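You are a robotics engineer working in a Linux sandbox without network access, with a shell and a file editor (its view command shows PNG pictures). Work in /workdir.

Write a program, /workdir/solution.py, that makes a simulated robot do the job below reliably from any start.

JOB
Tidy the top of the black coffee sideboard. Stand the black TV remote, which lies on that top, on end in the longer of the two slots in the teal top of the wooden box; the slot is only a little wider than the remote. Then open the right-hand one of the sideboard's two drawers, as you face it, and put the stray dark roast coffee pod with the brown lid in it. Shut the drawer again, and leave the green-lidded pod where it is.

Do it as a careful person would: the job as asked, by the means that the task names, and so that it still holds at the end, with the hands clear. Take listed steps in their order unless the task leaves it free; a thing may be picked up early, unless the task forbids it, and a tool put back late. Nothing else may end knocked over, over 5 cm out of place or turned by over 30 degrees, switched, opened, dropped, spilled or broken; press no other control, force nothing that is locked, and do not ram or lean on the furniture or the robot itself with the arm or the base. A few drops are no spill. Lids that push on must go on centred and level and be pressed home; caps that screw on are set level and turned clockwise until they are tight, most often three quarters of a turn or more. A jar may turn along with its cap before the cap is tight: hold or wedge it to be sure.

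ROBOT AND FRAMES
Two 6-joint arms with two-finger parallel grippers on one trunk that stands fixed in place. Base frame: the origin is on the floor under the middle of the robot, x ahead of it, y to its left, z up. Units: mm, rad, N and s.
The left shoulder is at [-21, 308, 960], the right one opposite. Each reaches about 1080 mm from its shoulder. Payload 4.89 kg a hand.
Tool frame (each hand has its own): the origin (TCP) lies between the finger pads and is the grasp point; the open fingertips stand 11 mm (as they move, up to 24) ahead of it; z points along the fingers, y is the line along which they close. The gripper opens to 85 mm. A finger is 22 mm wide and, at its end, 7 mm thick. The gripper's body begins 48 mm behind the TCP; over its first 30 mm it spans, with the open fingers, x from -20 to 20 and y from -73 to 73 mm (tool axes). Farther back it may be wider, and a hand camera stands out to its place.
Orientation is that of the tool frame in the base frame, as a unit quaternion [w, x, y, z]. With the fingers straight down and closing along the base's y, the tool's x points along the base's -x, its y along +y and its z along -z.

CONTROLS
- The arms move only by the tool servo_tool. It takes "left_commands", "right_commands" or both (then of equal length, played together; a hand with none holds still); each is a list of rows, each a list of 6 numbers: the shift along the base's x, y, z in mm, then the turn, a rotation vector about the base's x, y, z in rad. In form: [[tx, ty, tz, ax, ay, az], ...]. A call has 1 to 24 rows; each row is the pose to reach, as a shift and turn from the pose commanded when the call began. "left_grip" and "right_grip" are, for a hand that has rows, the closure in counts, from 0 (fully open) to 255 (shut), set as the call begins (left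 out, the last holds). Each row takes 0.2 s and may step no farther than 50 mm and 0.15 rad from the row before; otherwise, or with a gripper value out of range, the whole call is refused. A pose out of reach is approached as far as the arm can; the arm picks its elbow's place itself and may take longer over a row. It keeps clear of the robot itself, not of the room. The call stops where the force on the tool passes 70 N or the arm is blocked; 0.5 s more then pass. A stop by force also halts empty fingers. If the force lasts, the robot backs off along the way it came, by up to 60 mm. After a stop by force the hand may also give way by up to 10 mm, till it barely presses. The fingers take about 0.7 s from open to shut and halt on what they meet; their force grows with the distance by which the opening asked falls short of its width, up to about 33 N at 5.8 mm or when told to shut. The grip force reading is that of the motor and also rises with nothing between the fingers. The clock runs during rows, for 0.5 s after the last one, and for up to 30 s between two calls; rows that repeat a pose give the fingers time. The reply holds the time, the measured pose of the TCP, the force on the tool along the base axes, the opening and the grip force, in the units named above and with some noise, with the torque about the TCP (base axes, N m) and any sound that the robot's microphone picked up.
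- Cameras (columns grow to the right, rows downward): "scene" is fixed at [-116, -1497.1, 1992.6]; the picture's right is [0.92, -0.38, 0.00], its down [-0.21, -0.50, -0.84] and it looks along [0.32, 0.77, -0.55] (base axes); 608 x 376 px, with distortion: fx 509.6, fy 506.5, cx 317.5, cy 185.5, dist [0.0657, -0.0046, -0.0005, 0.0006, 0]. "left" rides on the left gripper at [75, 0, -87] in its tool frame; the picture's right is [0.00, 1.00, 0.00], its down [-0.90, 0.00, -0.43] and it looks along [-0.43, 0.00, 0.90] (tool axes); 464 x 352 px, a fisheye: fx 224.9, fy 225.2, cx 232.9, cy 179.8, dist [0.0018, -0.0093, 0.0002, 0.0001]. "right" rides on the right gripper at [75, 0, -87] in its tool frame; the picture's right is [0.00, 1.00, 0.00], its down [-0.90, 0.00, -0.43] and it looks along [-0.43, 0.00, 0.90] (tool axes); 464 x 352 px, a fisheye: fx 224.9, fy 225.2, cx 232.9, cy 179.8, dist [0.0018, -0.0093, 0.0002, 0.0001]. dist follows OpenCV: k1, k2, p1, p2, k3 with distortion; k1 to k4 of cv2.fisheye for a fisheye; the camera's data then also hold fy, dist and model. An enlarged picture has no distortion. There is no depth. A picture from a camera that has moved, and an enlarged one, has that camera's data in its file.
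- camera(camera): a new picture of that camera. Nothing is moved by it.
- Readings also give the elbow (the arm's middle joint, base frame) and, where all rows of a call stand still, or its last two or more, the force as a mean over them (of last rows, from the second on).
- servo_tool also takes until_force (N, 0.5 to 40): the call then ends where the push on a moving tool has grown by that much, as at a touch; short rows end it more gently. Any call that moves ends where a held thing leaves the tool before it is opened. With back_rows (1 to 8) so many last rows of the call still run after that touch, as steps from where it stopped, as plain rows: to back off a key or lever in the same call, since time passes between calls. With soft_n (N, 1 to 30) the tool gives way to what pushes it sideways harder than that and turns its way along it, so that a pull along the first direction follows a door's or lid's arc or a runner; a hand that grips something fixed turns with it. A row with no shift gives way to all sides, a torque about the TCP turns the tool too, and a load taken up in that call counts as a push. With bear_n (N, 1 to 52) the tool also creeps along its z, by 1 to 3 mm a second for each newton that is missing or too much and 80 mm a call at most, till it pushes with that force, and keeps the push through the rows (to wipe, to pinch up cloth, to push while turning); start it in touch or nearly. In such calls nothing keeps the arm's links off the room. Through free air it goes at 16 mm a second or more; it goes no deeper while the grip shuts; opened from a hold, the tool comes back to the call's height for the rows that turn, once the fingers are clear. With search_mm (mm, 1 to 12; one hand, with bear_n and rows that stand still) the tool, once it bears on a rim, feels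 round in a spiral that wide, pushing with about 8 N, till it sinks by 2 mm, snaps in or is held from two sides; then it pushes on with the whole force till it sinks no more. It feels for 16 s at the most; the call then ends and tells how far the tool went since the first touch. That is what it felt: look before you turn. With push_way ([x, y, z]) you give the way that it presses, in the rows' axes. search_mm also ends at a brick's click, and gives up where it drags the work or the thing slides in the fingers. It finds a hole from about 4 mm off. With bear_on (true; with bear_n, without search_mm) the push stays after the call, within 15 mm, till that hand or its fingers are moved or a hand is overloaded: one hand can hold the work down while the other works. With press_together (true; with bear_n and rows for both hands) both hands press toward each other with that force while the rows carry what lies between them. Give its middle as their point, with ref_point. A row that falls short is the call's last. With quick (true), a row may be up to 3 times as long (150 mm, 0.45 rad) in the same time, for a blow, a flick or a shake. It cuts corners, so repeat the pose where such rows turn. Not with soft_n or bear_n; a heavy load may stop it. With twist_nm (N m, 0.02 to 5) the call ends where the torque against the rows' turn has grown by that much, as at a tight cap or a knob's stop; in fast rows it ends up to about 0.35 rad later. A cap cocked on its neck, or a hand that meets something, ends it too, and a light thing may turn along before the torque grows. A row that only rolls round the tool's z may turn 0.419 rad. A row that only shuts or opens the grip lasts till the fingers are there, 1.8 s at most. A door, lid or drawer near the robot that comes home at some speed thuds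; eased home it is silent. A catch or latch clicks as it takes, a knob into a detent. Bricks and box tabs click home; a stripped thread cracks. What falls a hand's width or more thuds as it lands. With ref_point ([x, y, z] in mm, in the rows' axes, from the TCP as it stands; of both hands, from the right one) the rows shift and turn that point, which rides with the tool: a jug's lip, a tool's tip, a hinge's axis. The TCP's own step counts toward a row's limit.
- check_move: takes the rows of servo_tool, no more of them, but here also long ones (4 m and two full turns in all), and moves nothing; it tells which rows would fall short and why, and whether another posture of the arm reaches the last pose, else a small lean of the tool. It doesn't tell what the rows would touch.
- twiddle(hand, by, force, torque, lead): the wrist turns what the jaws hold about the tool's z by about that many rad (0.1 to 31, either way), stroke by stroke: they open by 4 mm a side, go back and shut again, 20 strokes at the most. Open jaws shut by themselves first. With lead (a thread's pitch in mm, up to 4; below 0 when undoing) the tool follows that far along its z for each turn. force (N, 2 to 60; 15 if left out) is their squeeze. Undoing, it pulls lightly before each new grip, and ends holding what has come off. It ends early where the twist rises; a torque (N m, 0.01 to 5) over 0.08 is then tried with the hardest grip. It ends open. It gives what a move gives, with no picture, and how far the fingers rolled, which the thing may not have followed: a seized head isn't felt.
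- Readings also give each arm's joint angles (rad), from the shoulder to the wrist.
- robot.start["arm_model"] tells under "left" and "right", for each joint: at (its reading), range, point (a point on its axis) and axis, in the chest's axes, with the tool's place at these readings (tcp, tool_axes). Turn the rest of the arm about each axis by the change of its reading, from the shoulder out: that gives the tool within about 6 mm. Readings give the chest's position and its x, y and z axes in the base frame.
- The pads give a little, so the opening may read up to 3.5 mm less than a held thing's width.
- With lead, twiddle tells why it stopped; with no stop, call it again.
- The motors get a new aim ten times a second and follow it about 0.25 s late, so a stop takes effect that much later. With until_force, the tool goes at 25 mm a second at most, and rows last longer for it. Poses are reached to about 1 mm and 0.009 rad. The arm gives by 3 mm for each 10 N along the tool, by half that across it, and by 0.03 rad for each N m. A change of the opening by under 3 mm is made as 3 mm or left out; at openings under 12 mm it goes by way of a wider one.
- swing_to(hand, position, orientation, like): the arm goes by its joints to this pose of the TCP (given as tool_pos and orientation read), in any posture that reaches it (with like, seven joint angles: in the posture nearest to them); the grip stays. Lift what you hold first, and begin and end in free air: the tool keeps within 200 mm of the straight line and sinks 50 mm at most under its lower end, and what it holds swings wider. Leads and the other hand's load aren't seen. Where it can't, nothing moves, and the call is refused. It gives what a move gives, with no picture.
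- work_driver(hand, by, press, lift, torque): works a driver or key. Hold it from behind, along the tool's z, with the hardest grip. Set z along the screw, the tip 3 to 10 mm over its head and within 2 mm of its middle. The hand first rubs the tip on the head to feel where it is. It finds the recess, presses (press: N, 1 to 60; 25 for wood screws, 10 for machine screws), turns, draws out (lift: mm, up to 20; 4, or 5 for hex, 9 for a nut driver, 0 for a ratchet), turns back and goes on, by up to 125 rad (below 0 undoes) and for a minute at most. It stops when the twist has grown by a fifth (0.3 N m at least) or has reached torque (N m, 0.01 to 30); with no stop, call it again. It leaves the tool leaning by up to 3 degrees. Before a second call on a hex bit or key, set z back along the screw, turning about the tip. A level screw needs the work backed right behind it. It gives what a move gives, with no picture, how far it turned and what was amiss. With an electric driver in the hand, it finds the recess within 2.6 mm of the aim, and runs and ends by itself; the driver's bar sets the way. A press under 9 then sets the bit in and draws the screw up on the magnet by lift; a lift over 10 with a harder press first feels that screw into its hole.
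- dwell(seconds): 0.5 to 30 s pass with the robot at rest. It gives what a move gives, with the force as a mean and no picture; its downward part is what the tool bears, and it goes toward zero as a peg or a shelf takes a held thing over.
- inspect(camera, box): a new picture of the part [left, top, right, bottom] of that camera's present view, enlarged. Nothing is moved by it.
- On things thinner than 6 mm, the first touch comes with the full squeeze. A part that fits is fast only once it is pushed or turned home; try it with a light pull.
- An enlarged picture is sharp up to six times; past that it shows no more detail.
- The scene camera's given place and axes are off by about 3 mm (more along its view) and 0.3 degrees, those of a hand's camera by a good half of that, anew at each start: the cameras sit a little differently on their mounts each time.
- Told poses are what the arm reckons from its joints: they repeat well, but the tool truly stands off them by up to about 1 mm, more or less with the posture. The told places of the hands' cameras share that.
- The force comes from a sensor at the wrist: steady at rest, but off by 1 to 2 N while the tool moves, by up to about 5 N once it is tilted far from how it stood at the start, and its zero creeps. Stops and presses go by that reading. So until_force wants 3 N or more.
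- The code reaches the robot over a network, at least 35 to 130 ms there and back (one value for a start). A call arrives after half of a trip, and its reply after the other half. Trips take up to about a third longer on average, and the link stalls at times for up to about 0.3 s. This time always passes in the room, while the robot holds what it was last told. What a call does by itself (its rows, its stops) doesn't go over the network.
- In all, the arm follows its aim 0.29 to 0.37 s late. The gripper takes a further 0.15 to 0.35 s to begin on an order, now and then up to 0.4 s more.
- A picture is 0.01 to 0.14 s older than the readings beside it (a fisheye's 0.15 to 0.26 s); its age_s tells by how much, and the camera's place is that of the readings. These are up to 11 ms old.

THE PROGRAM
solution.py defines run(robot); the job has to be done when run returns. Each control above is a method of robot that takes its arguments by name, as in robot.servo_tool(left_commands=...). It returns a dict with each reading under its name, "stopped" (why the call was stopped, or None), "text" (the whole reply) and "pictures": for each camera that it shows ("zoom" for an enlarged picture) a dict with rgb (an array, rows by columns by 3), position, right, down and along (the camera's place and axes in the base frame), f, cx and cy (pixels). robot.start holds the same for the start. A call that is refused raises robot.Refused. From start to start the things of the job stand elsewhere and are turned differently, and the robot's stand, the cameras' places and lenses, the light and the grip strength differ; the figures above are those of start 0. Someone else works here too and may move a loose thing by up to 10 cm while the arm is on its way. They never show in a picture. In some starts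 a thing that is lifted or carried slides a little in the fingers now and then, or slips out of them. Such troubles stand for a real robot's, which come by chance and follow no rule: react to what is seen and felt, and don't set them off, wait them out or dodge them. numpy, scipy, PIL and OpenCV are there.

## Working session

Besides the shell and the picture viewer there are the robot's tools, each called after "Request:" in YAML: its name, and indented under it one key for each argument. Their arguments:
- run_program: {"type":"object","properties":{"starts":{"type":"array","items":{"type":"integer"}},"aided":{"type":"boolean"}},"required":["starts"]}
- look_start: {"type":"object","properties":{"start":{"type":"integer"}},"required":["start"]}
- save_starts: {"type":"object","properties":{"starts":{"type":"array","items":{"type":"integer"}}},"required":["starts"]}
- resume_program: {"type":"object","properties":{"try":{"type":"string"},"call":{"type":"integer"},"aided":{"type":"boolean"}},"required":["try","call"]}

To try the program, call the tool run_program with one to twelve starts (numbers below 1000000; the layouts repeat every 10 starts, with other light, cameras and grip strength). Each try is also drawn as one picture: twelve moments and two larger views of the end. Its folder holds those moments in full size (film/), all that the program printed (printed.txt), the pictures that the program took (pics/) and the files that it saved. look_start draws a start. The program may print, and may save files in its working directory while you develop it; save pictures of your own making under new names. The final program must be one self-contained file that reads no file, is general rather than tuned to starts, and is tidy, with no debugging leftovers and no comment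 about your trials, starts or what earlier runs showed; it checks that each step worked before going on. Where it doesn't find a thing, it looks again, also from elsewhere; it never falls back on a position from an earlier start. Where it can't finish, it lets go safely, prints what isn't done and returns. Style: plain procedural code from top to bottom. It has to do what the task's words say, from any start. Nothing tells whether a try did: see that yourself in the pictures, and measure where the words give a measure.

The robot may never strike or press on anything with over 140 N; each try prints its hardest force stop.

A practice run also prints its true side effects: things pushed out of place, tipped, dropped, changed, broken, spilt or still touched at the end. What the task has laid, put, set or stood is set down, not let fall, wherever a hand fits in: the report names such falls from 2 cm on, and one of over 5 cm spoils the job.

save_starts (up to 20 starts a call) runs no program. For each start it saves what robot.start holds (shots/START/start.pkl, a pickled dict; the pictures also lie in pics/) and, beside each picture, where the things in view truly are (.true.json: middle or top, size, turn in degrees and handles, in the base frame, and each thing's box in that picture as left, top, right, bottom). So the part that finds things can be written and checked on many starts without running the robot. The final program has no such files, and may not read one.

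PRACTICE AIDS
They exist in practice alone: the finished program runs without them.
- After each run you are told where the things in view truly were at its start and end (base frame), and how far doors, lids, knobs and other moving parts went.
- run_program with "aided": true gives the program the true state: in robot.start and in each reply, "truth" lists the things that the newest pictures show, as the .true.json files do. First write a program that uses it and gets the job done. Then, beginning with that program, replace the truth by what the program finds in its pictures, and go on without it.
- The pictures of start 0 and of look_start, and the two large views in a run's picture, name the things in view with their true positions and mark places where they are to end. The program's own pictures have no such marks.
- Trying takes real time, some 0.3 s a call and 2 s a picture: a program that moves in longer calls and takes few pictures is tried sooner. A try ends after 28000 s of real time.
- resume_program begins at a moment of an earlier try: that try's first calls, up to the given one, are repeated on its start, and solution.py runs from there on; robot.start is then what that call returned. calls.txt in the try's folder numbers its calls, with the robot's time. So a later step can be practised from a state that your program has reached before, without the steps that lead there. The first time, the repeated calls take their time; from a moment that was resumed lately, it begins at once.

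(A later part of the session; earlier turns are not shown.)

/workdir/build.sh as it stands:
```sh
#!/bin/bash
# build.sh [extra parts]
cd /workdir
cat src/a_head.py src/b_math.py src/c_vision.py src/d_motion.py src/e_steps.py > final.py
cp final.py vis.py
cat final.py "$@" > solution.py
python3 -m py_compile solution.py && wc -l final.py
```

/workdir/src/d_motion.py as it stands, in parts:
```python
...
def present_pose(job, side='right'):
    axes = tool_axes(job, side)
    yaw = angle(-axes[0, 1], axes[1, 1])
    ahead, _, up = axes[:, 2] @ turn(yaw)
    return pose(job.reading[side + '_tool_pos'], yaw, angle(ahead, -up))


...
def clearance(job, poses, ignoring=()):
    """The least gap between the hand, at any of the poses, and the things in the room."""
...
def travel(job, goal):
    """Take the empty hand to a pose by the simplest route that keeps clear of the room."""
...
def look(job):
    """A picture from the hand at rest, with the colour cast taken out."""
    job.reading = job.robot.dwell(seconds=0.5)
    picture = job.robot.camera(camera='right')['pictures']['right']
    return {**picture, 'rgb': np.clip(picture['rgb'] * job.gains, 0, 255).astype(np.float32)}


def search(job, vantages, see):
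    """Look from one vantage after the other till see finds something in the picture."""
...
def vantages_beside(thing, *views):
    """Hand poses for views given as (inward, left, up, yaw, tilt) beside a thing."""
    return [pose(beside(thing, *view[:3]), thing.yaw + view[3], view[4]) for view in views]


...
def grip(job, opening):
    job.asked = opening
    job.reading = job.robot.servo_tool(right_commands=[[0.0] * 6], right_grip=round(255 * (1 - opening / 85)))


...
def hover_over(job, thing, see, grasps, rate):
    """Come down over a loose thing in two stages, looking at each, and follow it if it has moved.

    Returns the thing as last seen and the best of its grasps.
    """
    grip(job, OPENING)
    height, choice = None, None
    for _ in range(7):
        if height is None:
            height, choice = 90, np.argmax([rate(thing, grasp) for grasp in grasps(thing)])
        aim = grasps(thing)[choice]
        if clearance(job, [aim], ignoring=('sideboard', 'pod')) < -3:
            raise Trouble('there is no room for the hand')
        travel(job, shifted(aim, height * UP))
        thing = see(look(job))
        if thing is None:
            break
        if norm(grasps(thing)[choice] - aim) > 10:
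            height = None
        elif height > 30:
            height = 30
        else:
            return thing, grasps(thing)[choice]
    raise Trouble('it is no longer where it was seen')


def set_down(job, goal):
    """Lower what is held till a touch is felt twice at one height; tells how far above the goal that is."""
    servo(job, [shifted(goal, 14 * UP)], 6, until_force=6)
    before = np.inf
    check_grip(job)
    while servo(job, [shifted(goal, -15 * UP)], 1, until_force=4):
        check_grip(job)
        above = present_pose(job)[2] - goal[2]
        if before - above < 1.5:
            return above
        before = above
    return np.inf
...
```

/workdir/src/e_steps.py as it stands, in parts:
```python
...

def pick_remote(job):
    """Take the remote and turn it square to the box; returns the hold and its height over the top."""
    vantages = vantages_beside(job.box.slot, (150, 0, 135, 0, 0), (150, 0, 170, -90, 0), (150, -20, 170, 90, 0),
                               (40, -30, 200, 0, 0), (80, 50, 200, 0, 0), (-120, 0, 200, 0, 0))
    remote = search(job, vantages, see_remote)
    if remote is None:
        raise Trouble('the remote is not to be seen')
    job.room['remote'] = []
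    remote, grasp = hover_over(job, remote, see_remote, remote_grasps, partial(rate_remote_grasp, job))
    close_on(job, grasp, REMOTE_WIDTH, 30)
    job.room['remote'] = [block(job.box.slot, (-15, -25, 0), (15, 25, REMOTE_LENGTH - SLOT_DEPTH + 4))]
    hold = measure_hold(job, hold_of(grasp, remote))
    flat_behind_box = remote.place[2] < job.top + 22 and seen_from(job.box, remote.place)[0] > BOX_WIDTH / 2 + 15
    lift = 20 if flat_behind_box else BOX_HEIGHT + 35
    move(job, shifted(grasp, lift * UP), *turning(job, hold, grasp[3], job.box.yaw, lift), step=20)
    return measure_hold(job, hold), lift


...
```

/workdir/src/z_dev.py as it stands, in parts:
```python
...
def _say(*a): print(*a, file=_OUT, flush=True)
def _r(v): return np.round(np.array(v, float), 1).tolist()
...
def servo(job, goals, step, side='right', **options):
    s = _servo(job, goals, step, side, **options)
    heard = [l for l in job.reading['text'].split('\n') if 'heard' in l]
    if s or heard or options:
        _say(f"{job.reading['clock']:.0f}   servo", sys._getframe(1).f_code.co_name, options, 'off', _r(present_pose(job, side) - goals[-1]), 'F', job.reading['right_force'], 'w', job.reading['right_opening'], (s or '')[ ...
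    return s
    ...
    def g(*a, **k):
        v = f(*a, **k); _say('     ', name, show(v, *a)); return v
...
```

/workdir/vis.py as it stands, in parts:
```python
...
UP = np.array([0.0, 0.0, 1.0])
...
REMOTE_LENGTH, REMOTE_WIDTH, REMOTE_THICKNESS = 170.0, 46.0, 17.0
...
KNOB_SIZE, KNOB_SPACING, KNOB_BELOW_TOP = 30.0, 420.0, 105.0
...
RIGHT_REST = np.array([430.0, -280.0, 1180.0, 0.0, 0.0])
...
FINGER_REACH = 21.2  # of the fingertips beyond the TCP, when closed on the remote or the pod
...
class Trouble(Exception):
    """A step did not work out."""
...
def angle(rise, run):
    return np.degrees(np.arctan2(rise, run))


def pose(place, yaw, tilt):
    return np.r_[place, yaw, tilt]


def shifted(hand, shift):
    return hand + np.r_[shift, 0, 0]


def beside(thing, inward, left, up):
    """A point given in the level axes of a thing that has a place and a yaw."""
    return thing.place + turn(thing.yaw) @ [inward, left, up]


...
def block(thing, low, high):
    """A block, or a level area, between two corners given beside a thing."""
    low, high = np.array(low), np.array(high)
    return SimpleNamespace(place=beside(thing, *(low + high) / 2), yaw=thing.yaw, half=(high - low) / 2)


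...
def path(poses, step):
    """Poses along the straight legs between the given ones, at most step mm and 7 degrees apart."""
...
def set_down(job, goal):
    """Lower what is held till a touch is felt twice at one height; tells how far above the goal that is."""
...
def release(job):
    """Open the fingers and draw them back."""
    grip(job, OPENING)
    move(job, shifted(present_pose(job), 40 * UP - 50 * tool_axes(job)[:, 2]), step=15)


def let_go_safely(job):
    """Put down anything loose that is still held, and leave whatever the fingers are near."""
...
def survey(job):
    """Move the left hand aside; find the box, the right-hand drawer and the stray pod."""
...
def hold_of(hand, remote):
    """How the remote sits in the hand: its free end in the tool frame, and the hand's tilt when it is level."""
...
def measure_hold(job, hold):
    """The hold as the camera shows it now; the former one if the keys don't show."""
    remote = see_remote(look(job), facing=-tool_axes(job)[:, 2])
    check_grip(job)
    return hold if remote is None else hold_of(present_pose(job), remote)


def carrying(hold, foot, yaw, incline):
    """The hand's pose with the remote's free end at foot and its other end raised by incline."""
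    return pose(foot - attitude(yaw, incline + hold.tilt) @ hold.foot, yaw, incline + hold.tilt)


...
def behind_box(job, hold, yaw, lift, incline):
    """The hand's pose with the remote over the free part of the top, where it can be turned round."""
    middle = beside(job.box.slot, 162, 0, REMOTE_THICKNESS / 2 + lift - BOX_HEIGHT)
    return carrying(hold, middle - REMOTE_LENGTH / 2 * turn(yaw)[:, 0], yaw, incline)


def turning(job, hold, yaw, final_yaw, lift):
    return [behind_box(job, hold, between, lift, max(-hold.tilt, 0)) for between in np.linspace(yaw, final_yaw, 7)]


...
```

```bash
cd /workdir && python3 - <<'E'
def sub(f,a,b):
    t=open(f).read(); assert t.count(a)==1,(f,a,t.count(a)); open(f,'w').write(t.replace(a,b))
sub('src/d_motion.py','''    height, choice = None, None
    for _ in range(7):
        if height is None:
            height, choice = 90, np.argmax([rate(thing, grasp) for grasp in grasps(thing)])
        aim = grasps(thing)[choice]
        if clearance(job, [aim], ignoring=('sideboard', 'pod')) < -3:
            raise Trouble('there is no room for the hand')
        travel(job, shifted(aim, height * UP))
        thing = see(look(job))
        if thing is None:
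            break
        if norm(grasps(thing)[choice] - aim) > 10:
            height = None
        elif height > 30:
            height = 30
        else:
            return thing, grasps(thing)[choice]
    raise Trouble('it is no longer where it was seen')
''','''    height = None
    for _ in range(7):
        if height is None:
            height, aim = 90, max(grasps(thing), key=partial(rate, thing))
        if clearance(job, [aim], ignoring=('sideboard', 'pod')) < -3:
            raise Trouble('there is no room for the hand')
        travel(job, shifted(aim, height * UP))
        thing = see(look(job))
        if thing is None:
            break
        former, aim = aim, min(grasps(thing), key=lambda grasp: norm(grasp - aim))
        if norm(aim - former) > 10:
            height = None
        elif height > 30:
            height = 30
        else:
            return thing, aim
    raise Trouble('it is no longer where it was seen')
''')
sub('src/e_steps.py','''def pick_remote(job):
    """Take the remote and turn it square to the box; returns the hold and its height over the top."""
    vantages = vantages_beside(job.box.slot, (150, 0, 135, 0, 0), (150, 0, 170, -90, 0), (150, -20, 170, 90, 0),
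                               (40, -30, 200, 0, 0), (80, 50, 200, 0, 0), (-120, 0, 200, 0, 0))
    remote = search(job, vantages, see_remote)
    if remote is None:
        raise Trouble('the remote is not to be seen')
    job.room['remote'] = []
    remote, grasp = hover_over(job, remote, see_remote, remote_grasps, partial(rate_remote_grasp, job))
''','''def find_remote(job):
    """Look for the remote's keys, then for its back; returns the remote and the way to see it."""
    vantages = vantages_beside(job.box.slot, (150, 0, 135, 0, 0), (150, 0, 170, -90, 0), (150, -20, 170, 90, 0),
                               (80, 50, 200, 0, 0), (40, -30, 200, 0, 0), (-120, 0, 200, 0, 0))
    top = block(job.front, (10, -310, KNOB_BELOW_TOP), (465, 15, KNOB_BELOW_TOP))
    for see in (see_remote, partial(see_remote_back, area=top)):
        remote = search(job, vantages, see)
        if remote is not None:
            return remote, see
    raise Trouble('the remote is not to be seen')


def pick_remote(job):
    """Take the remote and turn it square to the box; returns the hold and its height over the top."""
    remote, see = find_remote(job)
    job.room['remote'] = []
    remote, grasp = hover_over(job, remote, see, remote_grasps, partial(rate_remote_grasp, job))
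''')
E
cat > src/y_drop.py <<'E'


# ================= practice only: open the fingers on the way, once, to exercise the recovery
_PLAN = {861: ('stand_remote', 0.50), 820: ('stand_remote', 0.62), 848: ('stand_remote', 0.72), 831: ('stand_remote', 0.82),
         804: ('stand_remote', 0.91), 799: ('stand_remote', 1.0)}
_POD = {861: 0.35, 820: 0.5, 848: 0.2, 831: 0.65, 804: 1.0}
_DONE = set()
_move = move
def move(job, *goals, step=30, side='right'):
    import sys
    t = job.robot.start.get('truth'); t = t if isinstance(t, list) else (t or {}).get('things', [])
    key = int([x for x in t if x['name'] == 'tv remote'][0]['centre'][0])
    who = sys._getframe(1).f_code.co_name
    share = _PLAN[key][1] if who == 'stand_remote' and key in _PLAN else _POD.get(key) if who == 'stow_pod' else None
    if share and who not in _DONE:
        _DONE.add(who)
        p = path([present_pose(job), *goals], step)
        _move(job, *p[:max(1, round(share * len(p)))], step=step)
        grip(job, 56)
        raise Trouble('test drop at %s' % np.round(present_pose(job)))
    return _move(job, *goals, step=step, side=side)
E
./build.sh src/z_dev.py src/y_drop.py
```

```text
902 final.py
```

Request:
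run_program:
  starts: [0,1,2,3,4,5]
  aided: true

```text
start 0: the program ran to its end; ended at 366 s after 269 calls; force stops 0; side effects: none; picture: runs/010_start0/film.png
truly, at the start (base frame, mm): tv remote middle [861.0, -319.0, 928.0], turned -23.0 degrees; coffee pod drawer middle [645.0, -120.0, 802.0], slid to 0.0 (shut 0.0, open 288.0); dark roast coffee pod middle [534.0, -159.0, 941.0], turned -82.0 degrees; cup size dial middle [575.0, -72.0, 1137.0], turned to 0.0 degrees (shut 0.0, open 100.0); brew button middle [588.0, 15.0, 1114.0], slid to -0.0 (shut 0.0, open 2.0); shape sorter middle [630.0, -310.0, 958.0], turned 90.0 degrees; brewer lid middle [683.0, -30.0, 1200.0], turned to -0.0 degrees (shut 0.0, open 80.0); pod coffee brewer middle [710.0, 32.0, 1050.0], turned -90.0 degrees; brewer water tank middle [765.0, 115.0, 1042.0], turned -90.0 degrees; frother button middle [570.0, 310.0, 941.0], slid to -0.0 (shut 0.0, open 2.0)
truly, at the end (base frame, mm): tv remote middle [629.0, -263.0, 1012.0], turned -90.0 degrees; coffee pod drawer middle [645.0, -120.0, 802.0], slid to -0.0 (shut 0.0, open 288.0); dark roast coffee pod middle [577.0, -87.0, 792.0], turned -84.0 degrees; remote power button middle [619.0, -263.0, 1067.0], slid to -0.0 (shut 0.0, open 2.0); volume up button middle [619.0, -263.0, 1027.0], slid to -0.0 (shut 0.0, open 2.0); cup size dial middle [575.0, -72.0, 1137.0], turned to 0.0 degrees (shut 0.0, open 100.0); volume down button middle [619.0, -263.0, 997.0], slid to -0.0 (shut 0.0, open 2.0); brew button middle [588.0, 15.0, 1114.0], slid to -0.0 (shut 0.0, open 2.0); shape sorter middle [630.0, -310.0, 958.0], turned 90.0 degrees; frother button middle [570.0, 310.0, 941.0], slid to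 -0.0 (shut 0.0, open 2.0); brewer lid middle [683.0, -30.0, 1200.0], turned to -0.0 degrees (shut 0.0, open 80.0); milk frother base middle [630.0, 310.0, 943.0], turned -90.0 degrees; brewer water tank middle [765.0, 115.0, 1042.0], turned -90.0 degrees; decaf coffee pod middle [570.0, 470.0, 941.0], turned -90.0 degrees; pod coffee brewer middle [710.0, 32.0, 1050.0], turned -90.0 degrees
truly, parts that move: coffee pod drawer slides from 0 (shut) to 288 (open) mm: 0 at the start, 0 to 202.3 on the way, -0 at the end; cup size dial turns from 0 (shut) to 100 (open) degrees: 0 at the start, 0 to 0 on the way, 0 at the end; brew button slides from 0 (shut) to 2 (open) mm: -0 at the start, -0 to -0 on the way, -0 at the end; brewer lid turns from 0 (shut) to 80 (open) degrees: -0 at the start, -0 to -0 on the way, -0 at the end; frother button slides from 0 (shut) to 2 (open) mm: -0 at the start, -0 to -0 on the way, -0 at the end; volume down button slides from 0 (shut) to 2 (open) mm: -0 at the start, -0 to -0 on the way, -0 at the end; volume up button slides from 0 (shut) to 2 (open) mm: -0 at the start, -0 to -0 on the way, -0 at the end; remote power button slides from 0 (shut) to 2 (open) mm: -0 at the start, -0 to -0 on the way, -0 at the end
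39 stand the re slip
71 stand the re slip
98 stand the re slip
126 stand the re slip
158 stand the re slip
194 stand the re slip
290 put the pod  Trouble('test drop at [ 5

start 1: the program ran to its end; ended at 186 s after 124 calls; force stops 0; side effects: pod tipped; pod was dropped, not set down; dark roast coffee pod was let fall 13 cm into its place; picture: runs/010_start1/film.png
truly, at the start (base frame, mm): tv remote middle [820.0, -315.0, 928.0], turned -132.0 degrees; coffee pod drawer middle [645.0, -120.0, 802.0], slid to 0.0 (shut 0.0, open 288.0); dark roast coffee pod middle [550.0, -157.0, 941.0], turned 59.0 degrees; brew button middle [588.0, 15.0, 1114.0], slid to -0.0 (shut 0.0, open 2.0); cup size dial middle [575.0, -72.0, 1137.0], turned to 0.0 degrees (shut 0.0, open 100.0); brewer lid middle [683.0, -30.0, 1200.0], turned to -0.0 degrees (shut 0.0, open 80.0); shape sorter middle [630.0, -310.0, 958.0], turned 90.0 degrees; pod coffee brewer middle [710.0, 32.0, 1050.0], turned -90.0 degrees; brewer water tank middle [765.0, 115.0, 1042.0], turned -90.0 degrees; frother button middle [570.0, 310.0, 941.0], slid to -0.0 (shut 0.0, open 2.0)
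truly, at the end (base frame, mm): tv remote middle [629.0, -263.0, 1012.0], turned -90.0 degrees; coffee pod drawer middle [645.0, -120.0, 802.0], slid to 0.0 (shut 0.0, open 288.0); dark roast coffee pod middle [655.0, -142.0, 803.0], turned -7.0 degrees; remote power button middle [620.0, -263.0, 1067.0], slid to -0.0 (shut 0.0, open 2.0); volume up button middle [620.0, -263.0, 1027.0], slid to -0.0 (shut 0.0, open 2.0); cup size dial middle [575.0, -72.0, 1137.0], turned to 0.0 degrees (shut 0.0, open 100.0); volume down button middle [620.0, -263.0, 997.0], slid to -0.0 (shut 0.0, open 2.0); brew button middle [588.0, 15.0, 1114.0], slid to -0.0 (shut 0.0, open 2.0); shape sorter middle [630.0, -310.0, 958.0], turned 90.0 degrees; frother button middle [570.0, 310.0, 941.0], slid to -0.0 (shut 0.0, open 2.0); brewer lid middle [683.0, -30.0, 1200.0], turned to -0.0 degrees (shut 0.0, open 80.0); milk frother base middle [630.0, 310.0, 943.0], turned -90.0 degrees; brewer water tank middle [765.0, 115.0, 1042.0], turned -90.0 degrees; decaf coffee pod middle [570.0, 470.0, 941.0], turned -90.0 degrees; pod coffee brewer middle [710.0, 32.0, 1050.0], turned -90.0 degrees
truly, parts that move: coffee pod drawer slides from 0 (shut) to 288 (open) mm: 0 at the start, 0 to 201.9 on the way, 0 at the end; brew button slides from 0 (shut) to 2 (open) mm: -0 at the start, -0 to -0 on the way, -0 at the end; cup size dial turns from 0 (shut) to 100 (open) degrees: 0 at the start, 0 to 0 on the way, 0 at the end; brewer lid turns from 0 (shut) to 80 (open) degrees: -0 at the start, -0 to -0 on the way, -0 at the end; frother button slides from 0 (shut) to 2 (open) mm: -0 at the start, -0 to -0 on the way, -0 at the end; volume down button slides from 0 (shut) to 2 (open) mm: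 -0 at the start, -0 to -0 on the way, -0 at the end; volume up button slides from 0 (shut) to 2 (open) mm: -0 at the start, -0 to -0 on the way, -0 at the end; remote power button slides from 0 (shut) to 2 (open) mm: -0 at the start, -0 to -0 on the way, -0 at the end
45 stand the re Trouble('test drop at [ 7
145 put the pod  Trouble('test drop at [ 4

start 2: the program ran to its end; ended at 258 s after 160 calls; force stops 0; side effects: none; picture: runs/010_start2/film.png
truly, at the start (base frame, mm): tv remote middle [848.0, -202.0, 928.0], turned 109.0 degrees; coffee pod drawer middle [645.0, -120.0, 802.0], slid to 0.0 (shut 0.0, open 288.0); dark roast coffee pod middle [547.0, -162.0, 941.0], turned 154.0 degrees; brew button middle [588.0, 15.0, 1114.0], slid to -0.0 (shut 0.0, open 2.0); cup size dial middle [575.0, -72.0, 1137.0], turned to 0.0 degrees (shut 0.0, open 100.0); shape sorter middle [630.0, -310.0, 958.0], turned 90.0 degrees; brewer lid middle [683.0, -30.0, 1200.0], turned to -0.0 degrees (shut 0.0, open 80.0); pod coffee brewer middle [710.0, 32.0, 1050.0], turned -90.0 degrees; remote power button middle [796.0, -220.0, 938.0], slid to -0.0 (shut 0.0, open 2.0); brewer water tank middle [765.0, 115.0, 1042.0], turned -90.0 degrees; frother button middle [570.0, 310.0, 941.0], slid to -0.0 (shut 0.0, open 2.0)
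truly, at the end (base frame, mm): tv remote middle [633.0, -264.0, 1012.0], turned 91.0 degrees; coffee pod drawer middle [645.0, -120.0, 802.0], slid to -0.0 (shut 0.0, open 288.0); dark roast coffee pod middle [572.0, -91.0, 792.0], turned 148.0 degrees; volume down button middle [623.0, -264.0, 1027.0], slid to -0.0 (shut 0.0, open 2.0); cup size dial middle [575.0, -72.0, 1137.0], turned to 0.0 degrees (shut 0.0, open 100.0); brew button middle [588.0, 15.0, 1114.0], slid to -0.0 (shut 0.0, open 2.0); volume up button middle [623.0, -264.0, 997.0], slid to -0.0 (shut 0.0, open 2.0); shape sorter middle [630.0, -310.0, 958.0], turned 90.0 degrees; frother button middle [570.0, 310.0, 941.0], slid to -0.0 (shut 0.0, open 2.0); brewer lid middle [683.0, -30.0, 1200.0], turned to -0.0 degrees (shut 0.0, open 80.0); milk frother base middle [630.0, 310.0, 943.0], turned -90.0 degrees; brewer water tank middle [765.0, 115.0, 1042.0], turned -90.0 degrees; decaf coffee pod middle [570.0, 470.0, 941.0], turned -90.0 degrees; pod coffee brewer middle [710.0, 32.0, 1050.0], turned -90.0 degrees
truly, parts that move: coffee pod drawer slides from 0 (shut) to 288 (open) mm: 0 at the start, 0 to 198.8 on the way, -0 at the end; brew button slides from 0 (shut) to 2 (open) mm: -0 at the start, -0 to -0 on the way, -0 at the end; cup size dial turns from 0 (shut) to 100 (open) degrees: 0 at the start, 0 to 0 on the way, 0 at the end; brewer lid turns from 0 (shut) to 80 (open) degrees: -0 at the start, -0 to -0 on the way, -0 at the end; remote power button slides from 0 (shut) to 2 (open) mm: -0 at the start, -0 to -0 on the way, -0 at the end; frother button slides from 0 (shut) to 2 (open) mm: -0 at the start, -0 to -0 on the way, -0 at the end; volume up button slides from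 0 (shut) to 2 (open) mm: -0 at the start, -0 to -0 on the way, -0 at the end; volume down button slides from 0 (shut) to 2 (open) mm: -0 at the start, -0 to -0 on the way, -0 at the end
54 stand the re Trouble('test drop at [ 7
170 put the pod  Trouble('test drop at [ 5

start 3: the program ran to its end; ended at 857 s after 633 calls; force stops 0; side effects: pod tipped; pod was pushed out of place; pod was dropped, not set down; dark roast coffee pod was let fall 16 cm into its place; picture: runs/010_start3/film.png
truly, at the start (base frame, mm): tv remote middle [831.0, -317.0, 928.0], turned -176.0 degrees; coffee pod drawer middle [645.0, -120.0, 802.0], slid to 0.0 (shut 0.0, open 288.0); dark roast coffee pod middle [550.0, -200.0, 941.0], turned -90.0 degrees; cup size dial middle [575.0, -72.0, 1137.0], turned to 0.0 degrees (shut 0.0, open 100.0); brew button middle [588.0, 15.0, 1114.0], slid to -0.0 (shut 0.0, open 2.0); shape sorter middle [630.0, -310.0, 958.0], turned 90.0 degrees; brewer lid middle [683.0, -30.0, 1200.0], turned to -0.0 degrees (shut 0.0, open 80.0); pod coffee brewer middle [710.0, 32.0, 1050.0], turned -90.0 degrees; brewer water tank middle [765.0, 115.0, 1042.0], turned -90.0 degrees; frother button middle [570.0, 310.0, 941.0], slid to -0.0 (shut 0.0, open 2.0)
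truly, at the end (base frame, mm): tv remote middle [784.0, -265.0, 968.0], turned 85.0 degrees; coffee pod drawer middle [645.0, -120.0, 802.0], slid to -0.0 (shut 0.0, open 288.0); dark roast coffee pod middle [662.0, -236.0, 790.0], turned 5.0 degrees; cup size dial middle [575.0, -72.0, 1137.0], turned to 0.0 degrees (shut 0.0, open 100.0); brew button middle [588.0, 15.0, 1114.0], slid to -0.0 (shut 0.0, open 2.0); shape sorter middle [655.0, -308.0, 958.0], turned 84.0 degrees; frother button middle [570.0, 310.0, 941.0], slid to -0.0 (shut 0.0, open 2.0); brewer lid middle [683.0, -30.0, 1200.0], turned to -0.0 degrees (shut 0.0, open 80.0); milk frother base middle [630.0, 310.0, 943.0], turned -90.0 degrees; brewer water tank middle [765.0, 115.0, 1042.0], turned -90.0 degrees; decaf coffee pod middle [570.0, 470.0, 941.0], turned -90.0 degrees; pod coffee brewer middle [710.0, 32.0, 1050.0], turned -90.0 degrees
truly, parts that move: coffee pod drawer slides from 0 (shut) to 288 (open) mm: 0 at the start, 0 to 200.3 on the way, -0 at the end; cup size dial turns from 0 (shut) to 100 (open) degrees: 0 at the start, 0 to 0 on the way, 0 at the end; brew button slides from 0 (shut) to 2 (open) mm: -0 at the start, -0 to -0 on the way, -0 at the end; brewer lid turns from 0 (shut) to 80 (open) degrees: -0 at the start, -0 to -0 on the way, -0 at the end; frother button slides from 0 (shut) to 2 (open) mm: -0 at the start, -0 to -0 on the way, -0 at the end; volume down button slides from 0 (shut) to 2 (open) mm: -0 at the start, -0 to -0 on the way, -0 at the end; volume up button slides from 0 (shut) to 2 (open) mm: -0 at the start, -0 to -0 on the way, -0 at the end; remote power button slides from 0 (shut) to 2 (open) mm: -0 at the start, -0 to -0 on the way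, -0 at the end
38 stand the re slip
73 stand the re Trouble('test drop at [ 6
212 stand the re Trouble('i
264 stand the re Trouble('it is
312 stand the re Trouble('it is
366 stand the re Trouble('it is
410 stand the re Trouble('it is
451 stand the re Trouble('it is
497 stand the re Trouble('it is
542 stand the re Trouble('it is
594 stand the re Trouble('it is
636 stand the re Trouble('it is
682 stand the re Trouble('it is
725 stand the re Trouble('it is
769 stand the re Trouble('it is
Not done: stand the remote in the slot (it is no longer where it was seen).
818 put the pod  Trouble('test drop at [ 4

start 4: the program ran to its end; ended at 1012 s after 656 calls; force stops 0; side effects: pod tipped; pod was dropped, not set down; dark roast coffee pod was let fall 16 cm into its place; picture: runs/010_start4/film.png
truly, at the start (base frame, mm): tv remote middle [804.0, -231.0, 928.0], turned 133.0 degrees; coffee pod drawer middle [645.0, -120.0, 802.0], slid to 0.0 (shut 0.0, open 288.0); dark roast coffee pod middle [565.0, -161.0, 941.0], turned 59.0 degrees; brew button middle [588.0, 15.0, 1114.0], slid to -0.0 (shut 0.0, open 2.0); cup size dial middle [575.0, -72.0, 1137.0], turned to 0.0 degrees (shut 0.0, open 100.0); brewer lid middle [683.0, -30.0, 1200.0], turned to -0.0 degrees (shut 0.0, open 80.0); shape sorter middle [630.0, -310.0, 958.0], turned 90.0 degrees; pod coffee brewer middle [710.0, 32.0, 1050.0], turned -90.0 degrees; remote power button middle [764.0, -268.0, 938.0], slid to -0.0 (shut 0.0, open 2.0); brewer water tank middle [765.0, 115.0, 1042.0], turned -90.0 degrees; frother button middle [570.0, 310.0, 941.0], slid to -0.0 (shut 0.0, open 2.0)
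truly, at the end (base frame, mm): tv remote middle [622.0, -264.0, 1000.0], turned -91.0 degrees; coffee pod drawer middle [645.0, -120.0, 802.0], slid to -0.0 (shut 0.0, open 288.0); dark roast coffee pod middle [643.0, -60.0, 792.0], turned -42.0 degrees; cup size dial middle [575.0, -72.0, 1137.0], turned to 0.0 degrees (shut 0.0, open 100.0); brew button middle [588.0, 15.0, 1114.0], slid to -0.0 (shut 0.0, open 2.0); shape sorter middle [631.0, -310.0, 958.0], turned 89.0 degrees; frother button middle [570.0, 310.0, 941.0], slid to -0.0 (shut 0.0, open 2.0); brewer lid middle [683.0, -30.0, 1200.0], turned to -0.0 degrees (shut 0.0, open 80.0); milk frother base middle [630.0, 310.0, 943.0], turned -90.0 degrees; brewer water tank middle [765.0, 115.0, 1042.0], turned -90.0 degrees; decaf coffee pod middle [570.0, 470.0, 941.0], turned -90.0 degrees; pod coffee brewer middle [710.0, 32.0, 1050.0], turned -90.0 degrees
truly, parts that move: coffee pod drawer slides from 0 (shut) to 288 (open) mm: 0 at the start, 0 to 200.1 on the way, -0 at the end; brew button slides from 0 (shut) to 2 (open) mm: -0 at the start, -0 to -0 on the way, -0 at the end; cup size dial turns from 0 (shut) to 100 (open) degrees: 0 at the start, 0 to 0 on the way, 0 at the end; brewer lid turns from 0 (shut) to 80 (open) degrees: -0 at the start, -0 to -0 on the way, -0 at the end; remote power button slides from 0 (shut) to 2 (open) mm: -0 at the start, -0 to -0 on the way, -0 at the end; frother button slides from 0 (shut) to 2 (open) mm: -0 at the start, -0 to -0 on the way, -0 at the end; volume up button slides from 0 (shut) to 2 (open) mm: -0 at the start, -0 to -0 on the way, -0 at the end; volume down button slides from 0 (shut) to 2 (open) mm: -0 at the start, -0 to -0 on the way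, -0 at the end
43 stand the re slip
77 stand the re Trouble('test drop at [ 6
146 stand the re Trouble('
213 stand the re Trouble('
280 stand the re Trouble('
344 stand the re Trouble('
408 stand the re Trouble('
473 stand the re Trouble('
537 stand the re Trouble('
601 stand the re Trouble('
665 stand the re Trouble('
729 stand the re Trouble('
793 stand the re Trouble('
858 stand the re Trouble('
922 stand the re Trouble('
Not done: stand the remote in the slot (the remote is not to be seen).
972 put the pod  Trouble('test drop at [ 4

start 5: the program ran to its end; ended at 209 s after 145 calls; force stops 0; side effects: none; picture: runs/010_start5/film.png
truly, at the start (base frame, mm): tv remote middle [799.0, -231.0, 928.0], turned 54.0 degrees; coffee pod drawer middle [645.0, -120.0, 802.0], slid to 0.0 (shut 0.0, open 288.0); dark roast coffee pod middle [550.0, -200.0, 941.0], turned -90.0 degrees; brew button middle [588.0, 15.0, 1114.0], slid to -0.0 (shut 0.0, open 2.0); cup size dial middle [575.0, -72.0, 1137.0], turned to 0.0 degrees (shut 0.0, open 100.0); brewer lid middle [683.0, -30.0, 1200.0], turned to -0.0 degrees (shut 0.0, open 80.0); pod coffee brewer middle [710.0, 32.0, 1050.0], turned -90.0 degrees; brewer water tank middle [765.0, 115.0, 1042.0], turned -90.0 degrees; shape sorter middle [630.0, -310.0, 958.0], turned 90.0 degrees; frother button middle [570.0, 310.0, 941.0], slid to -0.0 (shut 0.0, open 2.0); milk frother base middle [630.0, 310.0, 943.0], turned -90.0 degrees
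truly, at the end (base frame, mm): tv remote middle [627.0, -264.0, 1012.0], turned -90.0 degrees; coffee pod drawer middle [645.0, -120.0, 802.0], slid to -0.0 (shut 0.0, open 288.0); dark roast coffee pod middle [575.0, -90.0, 792.0], turned -35.0 degrees; remote power button middle [617.0, -264.0, 1067.0], slid to -0.0 (shut 0.0, open 2.0); volume up button middle [617.0, -264.0, 1027.0], slid to -0.0 (shut 0.0, open 2.0); cup size dial middle [575.0, -72.0, 1137.0], turned to 0.0 degrees (shut 0.0, open 100.0); volume down button middle [617.0, -264.0, 997.0], slid to -0.0 (shut 0.0, open 2.0); brew button middle [588.0, 15.0, 1114.0], slid to -0.0 (shut 0.0, open 2.0); shape sorter middle [630.0, -310.0, 958.0], turned 90.0 degrees; frother button middle [570.0, 310.0, 941.0], slid to -0.0 (shut 0.0, open 2.0); brewer lid middle [683.0, -30.0, 1200.0], turned to -0.0 degrees (shut 0.0, open 80.0); milk frother base middle [630.0, 310.0, 943.0], turned -90.0 degrees; brewer water tank middle [765.0, 115.0, 1042.0], turned -90.0 degrees; decaf coffee pod middle [570.0, 470.0, 941.0], turned -90.0 degrees; pod coffee brewer middle [710.0, 32.0, 1050.0], turned -90.0 degrees
truly, parts that move: coffee pod drawer slides from 0 (shut) to 288 (open) mm: 0 at the start, 0 to 197.4 on the way, -0 at the end; brew button slides from 0 (shut) to 2 (open) mm: -0 at the start, -0 to -0 on the way, -0 at the end; cup size dial turns from 0 (shut) to 100 (open) degrees: 0 at the start, 0 to 0 on the way, 0 at the end; brewer lid turns from 0 (shut) to 80 (open) degrees: -0 at the start, -0 to -0 on the way, -0 at the end; frother button slides from 0 (shut) to 2 (open) mm: -0 at the start, -0 to -0 on the way, -0 at the end; remote power button slides from 0 (shut) to 2 (open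) mm: -0 at the start, -0 to -0 on the way, -0 at the end; volume up button slides from 0 (shut) to 2 (open) mm: -0 at the start, -0 to -0 on the way, -0 at the end; volume down button slides from 0 (shut) to 2 (open) mm: -0 at the start, -0 to -0 on the way, -0 at the end
42 stand the re slip
71 stand the re slip
```

```bash
cd /workdir && grep -h -E "grip \(30|measure_hold \(|held|hover_over \(\[[78]|look.*measure" runs/010_start0/out.txt | sed -e 's/ P\[.*//' -e 's/measure_hold<g<//' -e 's/stopped in//' -e 's/(right hand): the held//' | cut -c1-150 | head -48; echo; for f in runs/0{08,09,10}*/out.txt; do echo $(basename $(dirname $f)) $(grep -E "^ +set_down" $f | awk '{print $2}') "|" $(grep -E "grip \((30|42)" $f | sed 's/ *grip (//; s/)//; s/, /:/g' | head -3); done
```

```text
      hover_over ([860.0, -319.9, 928.3], [846.2, -352.0, 943.7, -113.3, 0.3], 'clear', 22.8)
      grip (30, 46.0, 32.7)
35 look8 pick_remote [847, -352, 943, -113, 0] R[861, -319, 929]/-23/0
      measure_hold ([120.4, -0.0, 14.7], -0.1, '')
39   servo move {} off [-18.3, -30.8, 0.3, -60.9, 0.0] F [-0.9, 0.1, 0.5] w 30.4  row 16  []
TROUBLE Trouble(' row 16  thing left the tool; the commanded pose is now the measured one')
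      hover_over ([794.2, -260.5, 927.9], [788.1, -226.2, 943.5, 100.1, 0.6], 'clear', 33.5)
      grip (30, 46.0, 32.8)
63 look13 pick_remote [788, -226, 943, 100, 1] R[795, -261, 929]/10/0
      measure_hold ([120.1, 0.0, 13.3], 0.7, '')
69 look14 pick_remote [827, -262, 963, 0, 1] R[791, -262, 948]/-90/1
      measure_hold ([119.8, -0.0, 13.6], 0.5, '')
71   servo move {} off [18.2, -0.4, -42.2, -0.1, -10.7] F [0.0, 0.9, 1.3] w 30.4  row 7   []
TROUBLE Trouble(' row 7  thing left the tool; the commanded pose is now the measured one')
      hover_over ([786.4, -264.3, 928.8], [821.4, -264.4, 944.0, -0.2, 0.1], 'clear', 44.9)
      grip (30, 46.0, 32.3)
92 look19 pick_remote [822, -264, 944, 0, 0] R[786, -264, 929]/-90/0
      measure_hold ([119.9, -0.0, 16.0], -0.2, '')
95 look20 pick_remote [826, -263, 965, 0, 0] R[791, -263, 949]/-90/1
      measure_hold ([119.8, -0.0, 16.1], -0.1, '')
98   servo move {} off [171.5, -0.1, -77.5, -0.1, -47.8] F [-0.4, 0.4, 1.5] w 30.4  row 7   []
TROUBLE Trouble(' row 7  thing left the tool; the commanded pose is now the measured one')
      hover_over ([791.2, -262.1, 928.8], [826.2, -261.9, 944.0, 0.3, 0.0], 'clear', 48.6)
      grip (30, 46.0, 32.8)
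119 look25 pick_remote [826, -262, 944, 1, 0] R[791, -262, 929]/-90/0
      measure_hold ([120.3, 0.0, 14.7], 0.2, '')
123 look26 pick_remote [827, -262, 964, 0, 0] R[791, -262, 949]/-90/0
      measure_hold ([120.4, 0.0, 14.8], 0.3, '')
126   servo move {} off [90.7, -0.8, -3.4, 0.0, -19.7] F [-0.3, 0.2, 2.4] w 30.4  row 15  ['heard: thud']
TROUBLE Trouble(' row 15  thing left the tool; the commanded pose is now the measured one')
      hover_over ([829.6, -257.4, 928.2], [795.9, -266.7, 943.3, -164.6, -0.2], 'clear', 38.6)
      grip (30, 46.0, 32.4)
152 look31 pick_remote [796, -267, 944, -164, 0] R[831, -257, 929]/-74/0
      measure_hold ([120.0, 0.0, 15.9], -0.4, '')
158   servo move {} off [-2.5, -12.5, -0.4, -21.0, -0.1] F [-0.4, 0.3, 0.3] w 30.4  row 24  []
TROUBLE Trouble(' row 24  thing left the tool; the commanded pose is now the measured one')
      hover_over ([788.0, -262.6, 927.8], [762.1, -239.3, 943.3, 138.0, 0.5], 'clear', 21.5)
      grip (30, 46.0, 32.8)
183 look36 pick_remote [762, -239, 944, 138, 0] R[789, -263, 929]/48/0
      measure_hold ([120.0, 0.0, 15.1], 0.2, '')
190 look37 pick_remote [827, -262, 964, 0, 0] R[791, -262, 949]/-90/0
      measure_hold ([120.2, -0.0, 14.7], 0.2, '')
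194   servo move {} off [130.4, -0.5, -5.4, -0.1, -28.2] F [0.0, 1.2, 2.1] w 30.4  row 13  []
TROUBLE Trouble(' row 13  thing left the tool; the commanded pose is now the measured one')
      hover_over ([825.9, -281.3, 928.8], [858.8, -293.0, 944.0, -19.5, 0.0], 'clear', 18.1)
      grip (30, 46.0, 32.2)
218 look42 pick_remote [859, -293, 944, -20, 0] R[825, -281, 929]/-109/0
      measure_hold ([120.2, -0.0, 15.1], 0.2, '')

008_start0 -1.4 -0.2 | 30:46.0:32.6 30:46.0:33.3 42.0:48.4:25.1
008_start1 -1.7 1.8 | 30:46.1:31.7 42.0:47.4:18.5
008_start2 -2.8 0.4 | 30:46.0:42.4 42.0:48.0:28.5
008_start3 1.5 0.4 | 30:45.9:23.1 42.0:47.6:18.6
008_start4 -1.3 53.4 | 30:46.0:43.5 42.0:48.3:37.4
008_start5 5.2 | 30:46.1:29.3 42.0:46.8:17.8
008_start6 -1.8 0.3 | 30:46.1:28.6 42.0:48.0:16.7
008_start7 -1.6 -0.1 | 30:46.0:23.5 42.0:48.0:18.7
009_start10 -2.3 0.2 | 30:46.0:36.3 42.0:48.4:22.0
009_start11 0.4 -0.2 | 30:45.9:34.2 42.0:46.8:19.5
009_start12 0.3 | 30:46.4:21.7 42.0:46.8:21.0
009_start13 5.2 1.1 | 30:46.0:30.1 30:46.0:29.6 42.0:47.2:17.1
009_start14 4.4 0.5 | 30:46.0:37.8 42.0:48.4:22.3
009_start15 -0.1 -0.1 | 30:46.1:24.0 42.0:47.3:18.0
009_start16 -6.0 0.8 | 30:46.0:40.4 42.0:48.0:23.4
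009_start17 6.8 0.8 | 30:46.1:39.2 30:46.1:39.1 42.0:48.0:19.1
010_start0 2.9 0.0 | 30:46.0:32.7 30:46.0:32.8 30:46.0:32.3
010_start1 0.7 | 30:46.1:31.6 30:46.1:31.6 42.0:48.0:18.5
010_start2 -0.0 0.7 | 30:46.4:42.8 30:46.4:42.3 42.0:48.4:31.8
010_start3 22.2 46.4 53.6 46.5 46.5 46.3 4.0 | 30:45.9:22.3 30:45.9:22.7 30:45.9:23.2
010_start4 | 30:46.0:44.1 30:46.0:43.5 42.0:48.3:35.8
010_start5 8.0 0.3 | 30:46.1:30.3 30:46.1:29.3 30:46.1:30.2
```

```bash
cd /workdir && cat > src/y_grip.py <<'E'


# ================= practice only: compare grasps of the remote
def _trial(job, reach, gap):
    remote, see = find_remote(job)
    def grasps(remote):
        out = []
        for way in (remote.axis, -remote.axis):
            out.append(pose(remote.place + reach * way + (FINGER_REACH + gap - REMOTE_THICKNESS / 2) * UP, angle(way[1], way[0]), 0))
        return out
    remote, grasp = hover_over(job, remote, see, grasps, lambda r, g: -abs(g[3]))
    servo(job, [grasp], 6, until_force=8)
    grip(job, 30)
    hold = measure_hold(job, hold_of(grasp, remote))
    res = [_r(hold.foot[[0, 2]])]
    try:
        move(job, shifted(grasp, 20 * UP), *turning(job, hold, grasp[3], 50, 20), *turning(job, hold, 50, 0, 20), step=20)
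        h = measure_hold(job, hold)
        up = carrying(hold, beside(job.box.slot, 90, 0, -48), 0, 40)
        move(job, up, behind_box(job, hold, 0, 20, 0), up, behind_box(job, hold, 0, 20, 0), step=20)
        h = measure_hold(job, hold); res.append((_r(h.foot[[0, 2]] - hold.foot[[0, 2]]), _r(h.tilt - hold.tilt)))
        set_down(job, behind_box(job, h, 0, 0, 0))
    except Trouble as e:
        res.append('SLIP' if 'left the' in str(e) or 'slipped' in str(e) else str(e)[:30])
    release(job)
    return res

def _run(robot):
    job = SimpleNamespace(robot=robot, reading=robot.start, asked=85, gains=1.0, room={}, pod_taken=False)
    survey(job)
    table = {}
    for k in range(4):
        for reach, gap in ((35, 2.5), (0, 2.5), (35, 0.3)):
            try: table.setdefault((reach, gap), []).append(_trial(job, reach, gap))
            except Trouble as e: table[(reach, gap)].append(str(e)[:20]); let_go_safely(job)
    for k, v in table.items(): _say('RESULT', k, v)
    travel(job, RIGHT_REST)
E
./build.sh src/z_dev.py src/y_grip.py
```

```text
902 final.py
```

Request:
run_program:
  starts: [0,5,13]

```text
start 0: the program ran to its end; ended at 367 s after 281 calls; force stops 0; side effects: none; picture: runs/011_start0/film.png
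truly, at the start (base frame, mm): tv remote middle [861.0, -319.0, 928.0], turned -23.0 degrees; coffee pod drawer middle [645.0, -120.0, 802.0], slid to 0.0 (shut 0.0, open 288.0); dark roast coffee pod middle [534.0, -159.0, 941.0], turned -82.0 degrees; cup size dial middle [575.0, -72.0, 1137.0], turned to 0.0 degrees (shut 0.0, open 100.0); brew button middle [588.0, 15.0, 1114.0], slid to -0.0 (shut 0.0, open 2.0); shape sorter middle [630.0, -310.0, 958.0], turned 90.0 degrees; brewer lid middle [683.0, -30.0, 1200.0], turned to -0.0 degrees (shut 0.0, open 80.0); pod coffee brewer middle [710.0, 32.0, 1050.0], turned -90.0 degrees; brewer water tank middle [765.0, 115.0, 1042.0], turned -90.0 degrees; frother button middle [570.0, 310.0, 941.0], slid to -0.0 (shut 0.0, open 2.0)
truly, at the end (base frame, mm): tv remote middle [792.0, -262.0, 928.0], turned -90.0 degrees; coffee pod drawer middle [645.0, -120.0, 802.0], slid to 0.0 (shut 0.0, open 288.0); dark roast coffee pod middle [534.0, -159.0, 941.0], turned -82.0 degrees; cup size dial middle [575.0, -72.0, 1137.0], turned to 0.0 degrees (shut 0.0, open 100.0); brew button middle [588.0, 15.0, 1114.0], slid to -0.0 (shut 0.0, open 2.0); shape sorter middle [630.0, -310.0, 958.0], turned 90.0 degrees; frother button middle [570.0, 310.0, 941.0], slid to -0.0 (shut 0.0, open 2.0); brewer lid middle [683.0, -30.0, 1200.0], turned to -0.0 degrees (shut 0.0, open 80.0); milk frother base middle [630.0, 310.0, 943.0], turned -90.0 degrees; brewer water tank middle [765.0, 115.0, 1042.0], turned -90.0 degrees; decaf coffee pod middle [570.0, 470.0, 941.0], turned -90.0 degrees; pod coffee brewer middle [710.0, 32.0, 1050.0], turned -90.0 degrees
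truly, parts that move: coffee pod drawer slides from 0 (shut) to 288 (open) mm: 0 at the start, 0 to 0 on the way, 0 at the end; cup size dial turns from 0 (shut) to 100 (open) degrees: 0 at the start, 0 to 0 on the way, 0 at the end; brew button slides from 0 (shut) to 2 (open) mm: -0 at the start, -0 to -0 on the way, -0 at the end; brewer lid turns from 0 (shut) to 80 (open) degrees: -0 at the start, -0 to -0 on the way, -0 at the end; frother button slides from 0 (shut) to 2 (open) mm: -0 at the start, -0 to -0 on the way, -0 at the end; volume down button slides from 0 (shut) to 2 (open) mm: -0 at the start, -0 to -0 on the way, -0 at the end; volume up button slides from 0 (shut) to 2 (open) mm: -0 at the start, -0 to -0 on the way, -0 at the end; remote power button slides from 0 (shut) to 2 (open) mm: -0 at the start, -0 to -0 on the way, -0 at the end

start 5: the program ran to its end; ended at 403 s after 301 calls; force stops 0; side effects: none; picture: runs/011_start5/film.png
truly, at the start (base frame, mm): tv remote middle [799.0, -231.0, 928.0], turned 54.0 degrees; coffee pod drawer middle [645.0, -120.0, 802.0], slid to 0.0 (shut 0.0, open 288.0); dark roast coffee pod middle [550.0, -200.0, 941.0], turned -90.0 degrees; brew button middle [588.0, 15.0, 1114.0], slid to -0.0 (shut 0.0, open 2.0); cup size dial middle [575.0, -72.0, 1137.0], turned to 0.0 degrees (shut 0.0, open 100.0); brewer lid middle [683.0, -30.0, 1200.0], turned to -0.0 degrees (shut 0.0, open 80.0); pod coffee brewer middle [710.0, 32.0, 1050.0], turned -90.0 degrees; brewer water tank middle [765.0, 115.0, 1042.0], turned -90.0 degrees; shape sorter middle [630.0, -310.0, 958.0], turned 90.0 degrees; frother button middle [570.0, 310.0, 941.0], slid to -0.0 (shut 0.0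, open 2.0); milk frother base middle [630.0, 310.0, 943.0], turned -90.0 degrees
truly, at the end (base frame, mm): tv remote middle [795.0, -266.0, 928.0], turned 93.0 degrees; coffee pod drawer middle [645.0, -120.0, 802.0], slid to 0.0 (shut 0.0, open 288.0); dark roast coffee pod middle [550.0, -200.0, 941.0], turned -90.0 degrees; cup size dial middle [575.0, -72.0, 1137.0], turned to 0.0 degrees (shut 0.0, open 100.0); brew button middle [588.0, 15.0, 1114.0], slid to -0.0 (shut 0.0, open 2.0); shape sorter middle [630.0, -310.0, 958.0], turned 90.0 degrees; frother button middle [570.0, 310.0, 941.0], slid to -0.0 (shut 0.0, open 2.0); brewer lid middle [683.0, -30.0, 1200.0], turned to -0.0 degrees (shut 0.0, open 80.0); milk frother base middle [630.0, 310.0, 943.0], turned -90.0 degrees; remote power button middle [740.0, -269.0, 938.0], slid to -0.0 (shut 0.0, open 2.0); brewer water tank middle [765.0, 115.0, 1042.0], turned -90.0 degrees; decaf coffee pod middle [570.0, 470.0, 941.0], turned -90.0 degrees; pod coffee brewer middle [710.0, 32.0, 1050.0], turned -90.0 degrees; volume up button middle [780.0, -267.0, 938.0], slid to -0.0 (shut 0.0, open 2.0)
truly, parts that move: coffee pod drawer slides from 0 (shut) to 288 (open) mm: 0 at the start, 0 to 0 on the way, 0 at the end; brew button slides from 0 (shut) to 2 (open) mm: -0 at the start, -0 to -0 on the way, -0 at the end; cup size dial turns from 0 (shut) to 100 (open) degrees: 0 at the start, 0 to 0 on the way, 0 at the end; brewer lid turns from 0 (shut) to 80 (open) degrees: -0 at the start, -0 to -0 on the way, -0 at the end; frother button slides from 0 (shut) to 2 (open) mm: -0 at the start, -0 to -0 on the way, -0 at the end; remote power button slides from 0 (shut) to 2 (open) mm: -0 at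 the start, -0 to -0 on the way, -0 at the end; volume up button slides from 0 (shut) to 2 (open) mm: -0 at the start, -0 to -0 on the way, -0 at the end; volume down button slides from 0 (shut) to 2 (open) mm: -0 at the start, -0 to -0 on the way, -0 at the end

start 13: the program ran to its end; ended at 415 s after 303 calls; force stops 0; side effects: none; picture: runs/011_start13/film.png
truly, at the start (base frame, mm): tv remote middle [831.0, -317.0, 928.0], turned -176.0 degrees; coffee pod drawer middle [645.0, -120.0, 802.0], slid to 0.0 (shut 0.0, open 288.0); dark roast coffee pod middle [550.0, -200.0, 941.0], turned -90.0 degrees; brew button middle [588.0, 15.0, 1114.0], slid to -0.0 (shut 0.0, open 2.0); brewer lid middle [683.0, -30.0, 1200.0], turned to -0.0 degrees (shut 0.0, open 80.0); pod coffee brewer middle [710.0, 32.0, 1050.0], turned -90.0 degrees; brewer water tank middle [765.0, 115.0, 1042.0], turned -90.0 degrees; shape sorter middle [630.0, -310.0, 958.0], turned 90.0 degrees; frother button middle [570.0, 310.0, 941.0], slid to -0.0 (shut 0.0, open 2.0); milk frother base middle [630.0, 310.0, 943.0], turned -90.0 degrees; remote power button middle [835.0, -372.0, 938.0], slid to -0.0 (shut 0.0, open 2.0); volume up button middle [832.0, -332.0, 938.0], slid to -0.0 (shut 0.0, open 2.0)
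truly, at the end (base frame, mm): tv remote middle [790.0, -263.0, 928.0], turned -90.0 degrees; coffee pod drawer middle [645.0, -120.0, 802.0], slid to 0.0 (shut 0.0, open 288.0); dark roast coffee pod middle [550.0, -200.0, 941.0], turned -90.0 degrees; brew button middle [588.0, 15.0, 1114.0], slid to -0.0 (shut 0.0, open 2.0); shape sorter middle [630.0, -310.0, 958.0], turned 90.0 degrees; frother button middle [570.0, 310.0, 941.0], slid to -0.0 (shut 0.0, open 2.0); brewer lid middle [683.0, -30.0, 1200.0], turned to -0.0 degrees (shut 0.0, open 80.0); milk frother base middle [630.0, 310.0, 943.0], turned -90.0 degrees; brewer water tank middle [765.0, 115.0, 1042.0], turned -90.0 degrees; decaf coffee pod middle [570.0, 470.0, 941.0], turned -90.0 degrees; pod coffee brewer middle [710.0, 32.0, 1050.0], turned -90.0 degrees; volume up button middle [805.0, -263.0, 938.0], slid to -0.0 (shut 0.0, open 2.0)
truly, parts that move: coffee pod drawer slides from 0 (shut) to 288 (open) mm: 0 at the start, 0 to 0 on the way, 0 at the end; brew button slides from 0 (shut) to 2 (open) mm: -0 at the start, -0 to -0 on the way, -0 at the end; brewer lid turns from 0 (shut) to 80 (open) degrees: -0 at the start, -0 to -0 on the way, -0 at the end; frother button slides from 0 (shut) to 2 (open) mm: -0 at the start, -0 to -0 on the way, -0 at the end; remote power button slides from 0 (shut) to 2 (open) mm: -0 at the start, -0 to -0 on the way, -0 at the end; volume up button slides from 0 (shut) to 2 (open) mm: -0 at the start, -0 to -0 on the way, -0 at the end; volume down button slides from 0 (shut) to 2 (open) mm: -0 at the start, -0 to -0 on the way, -0 at the end
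```

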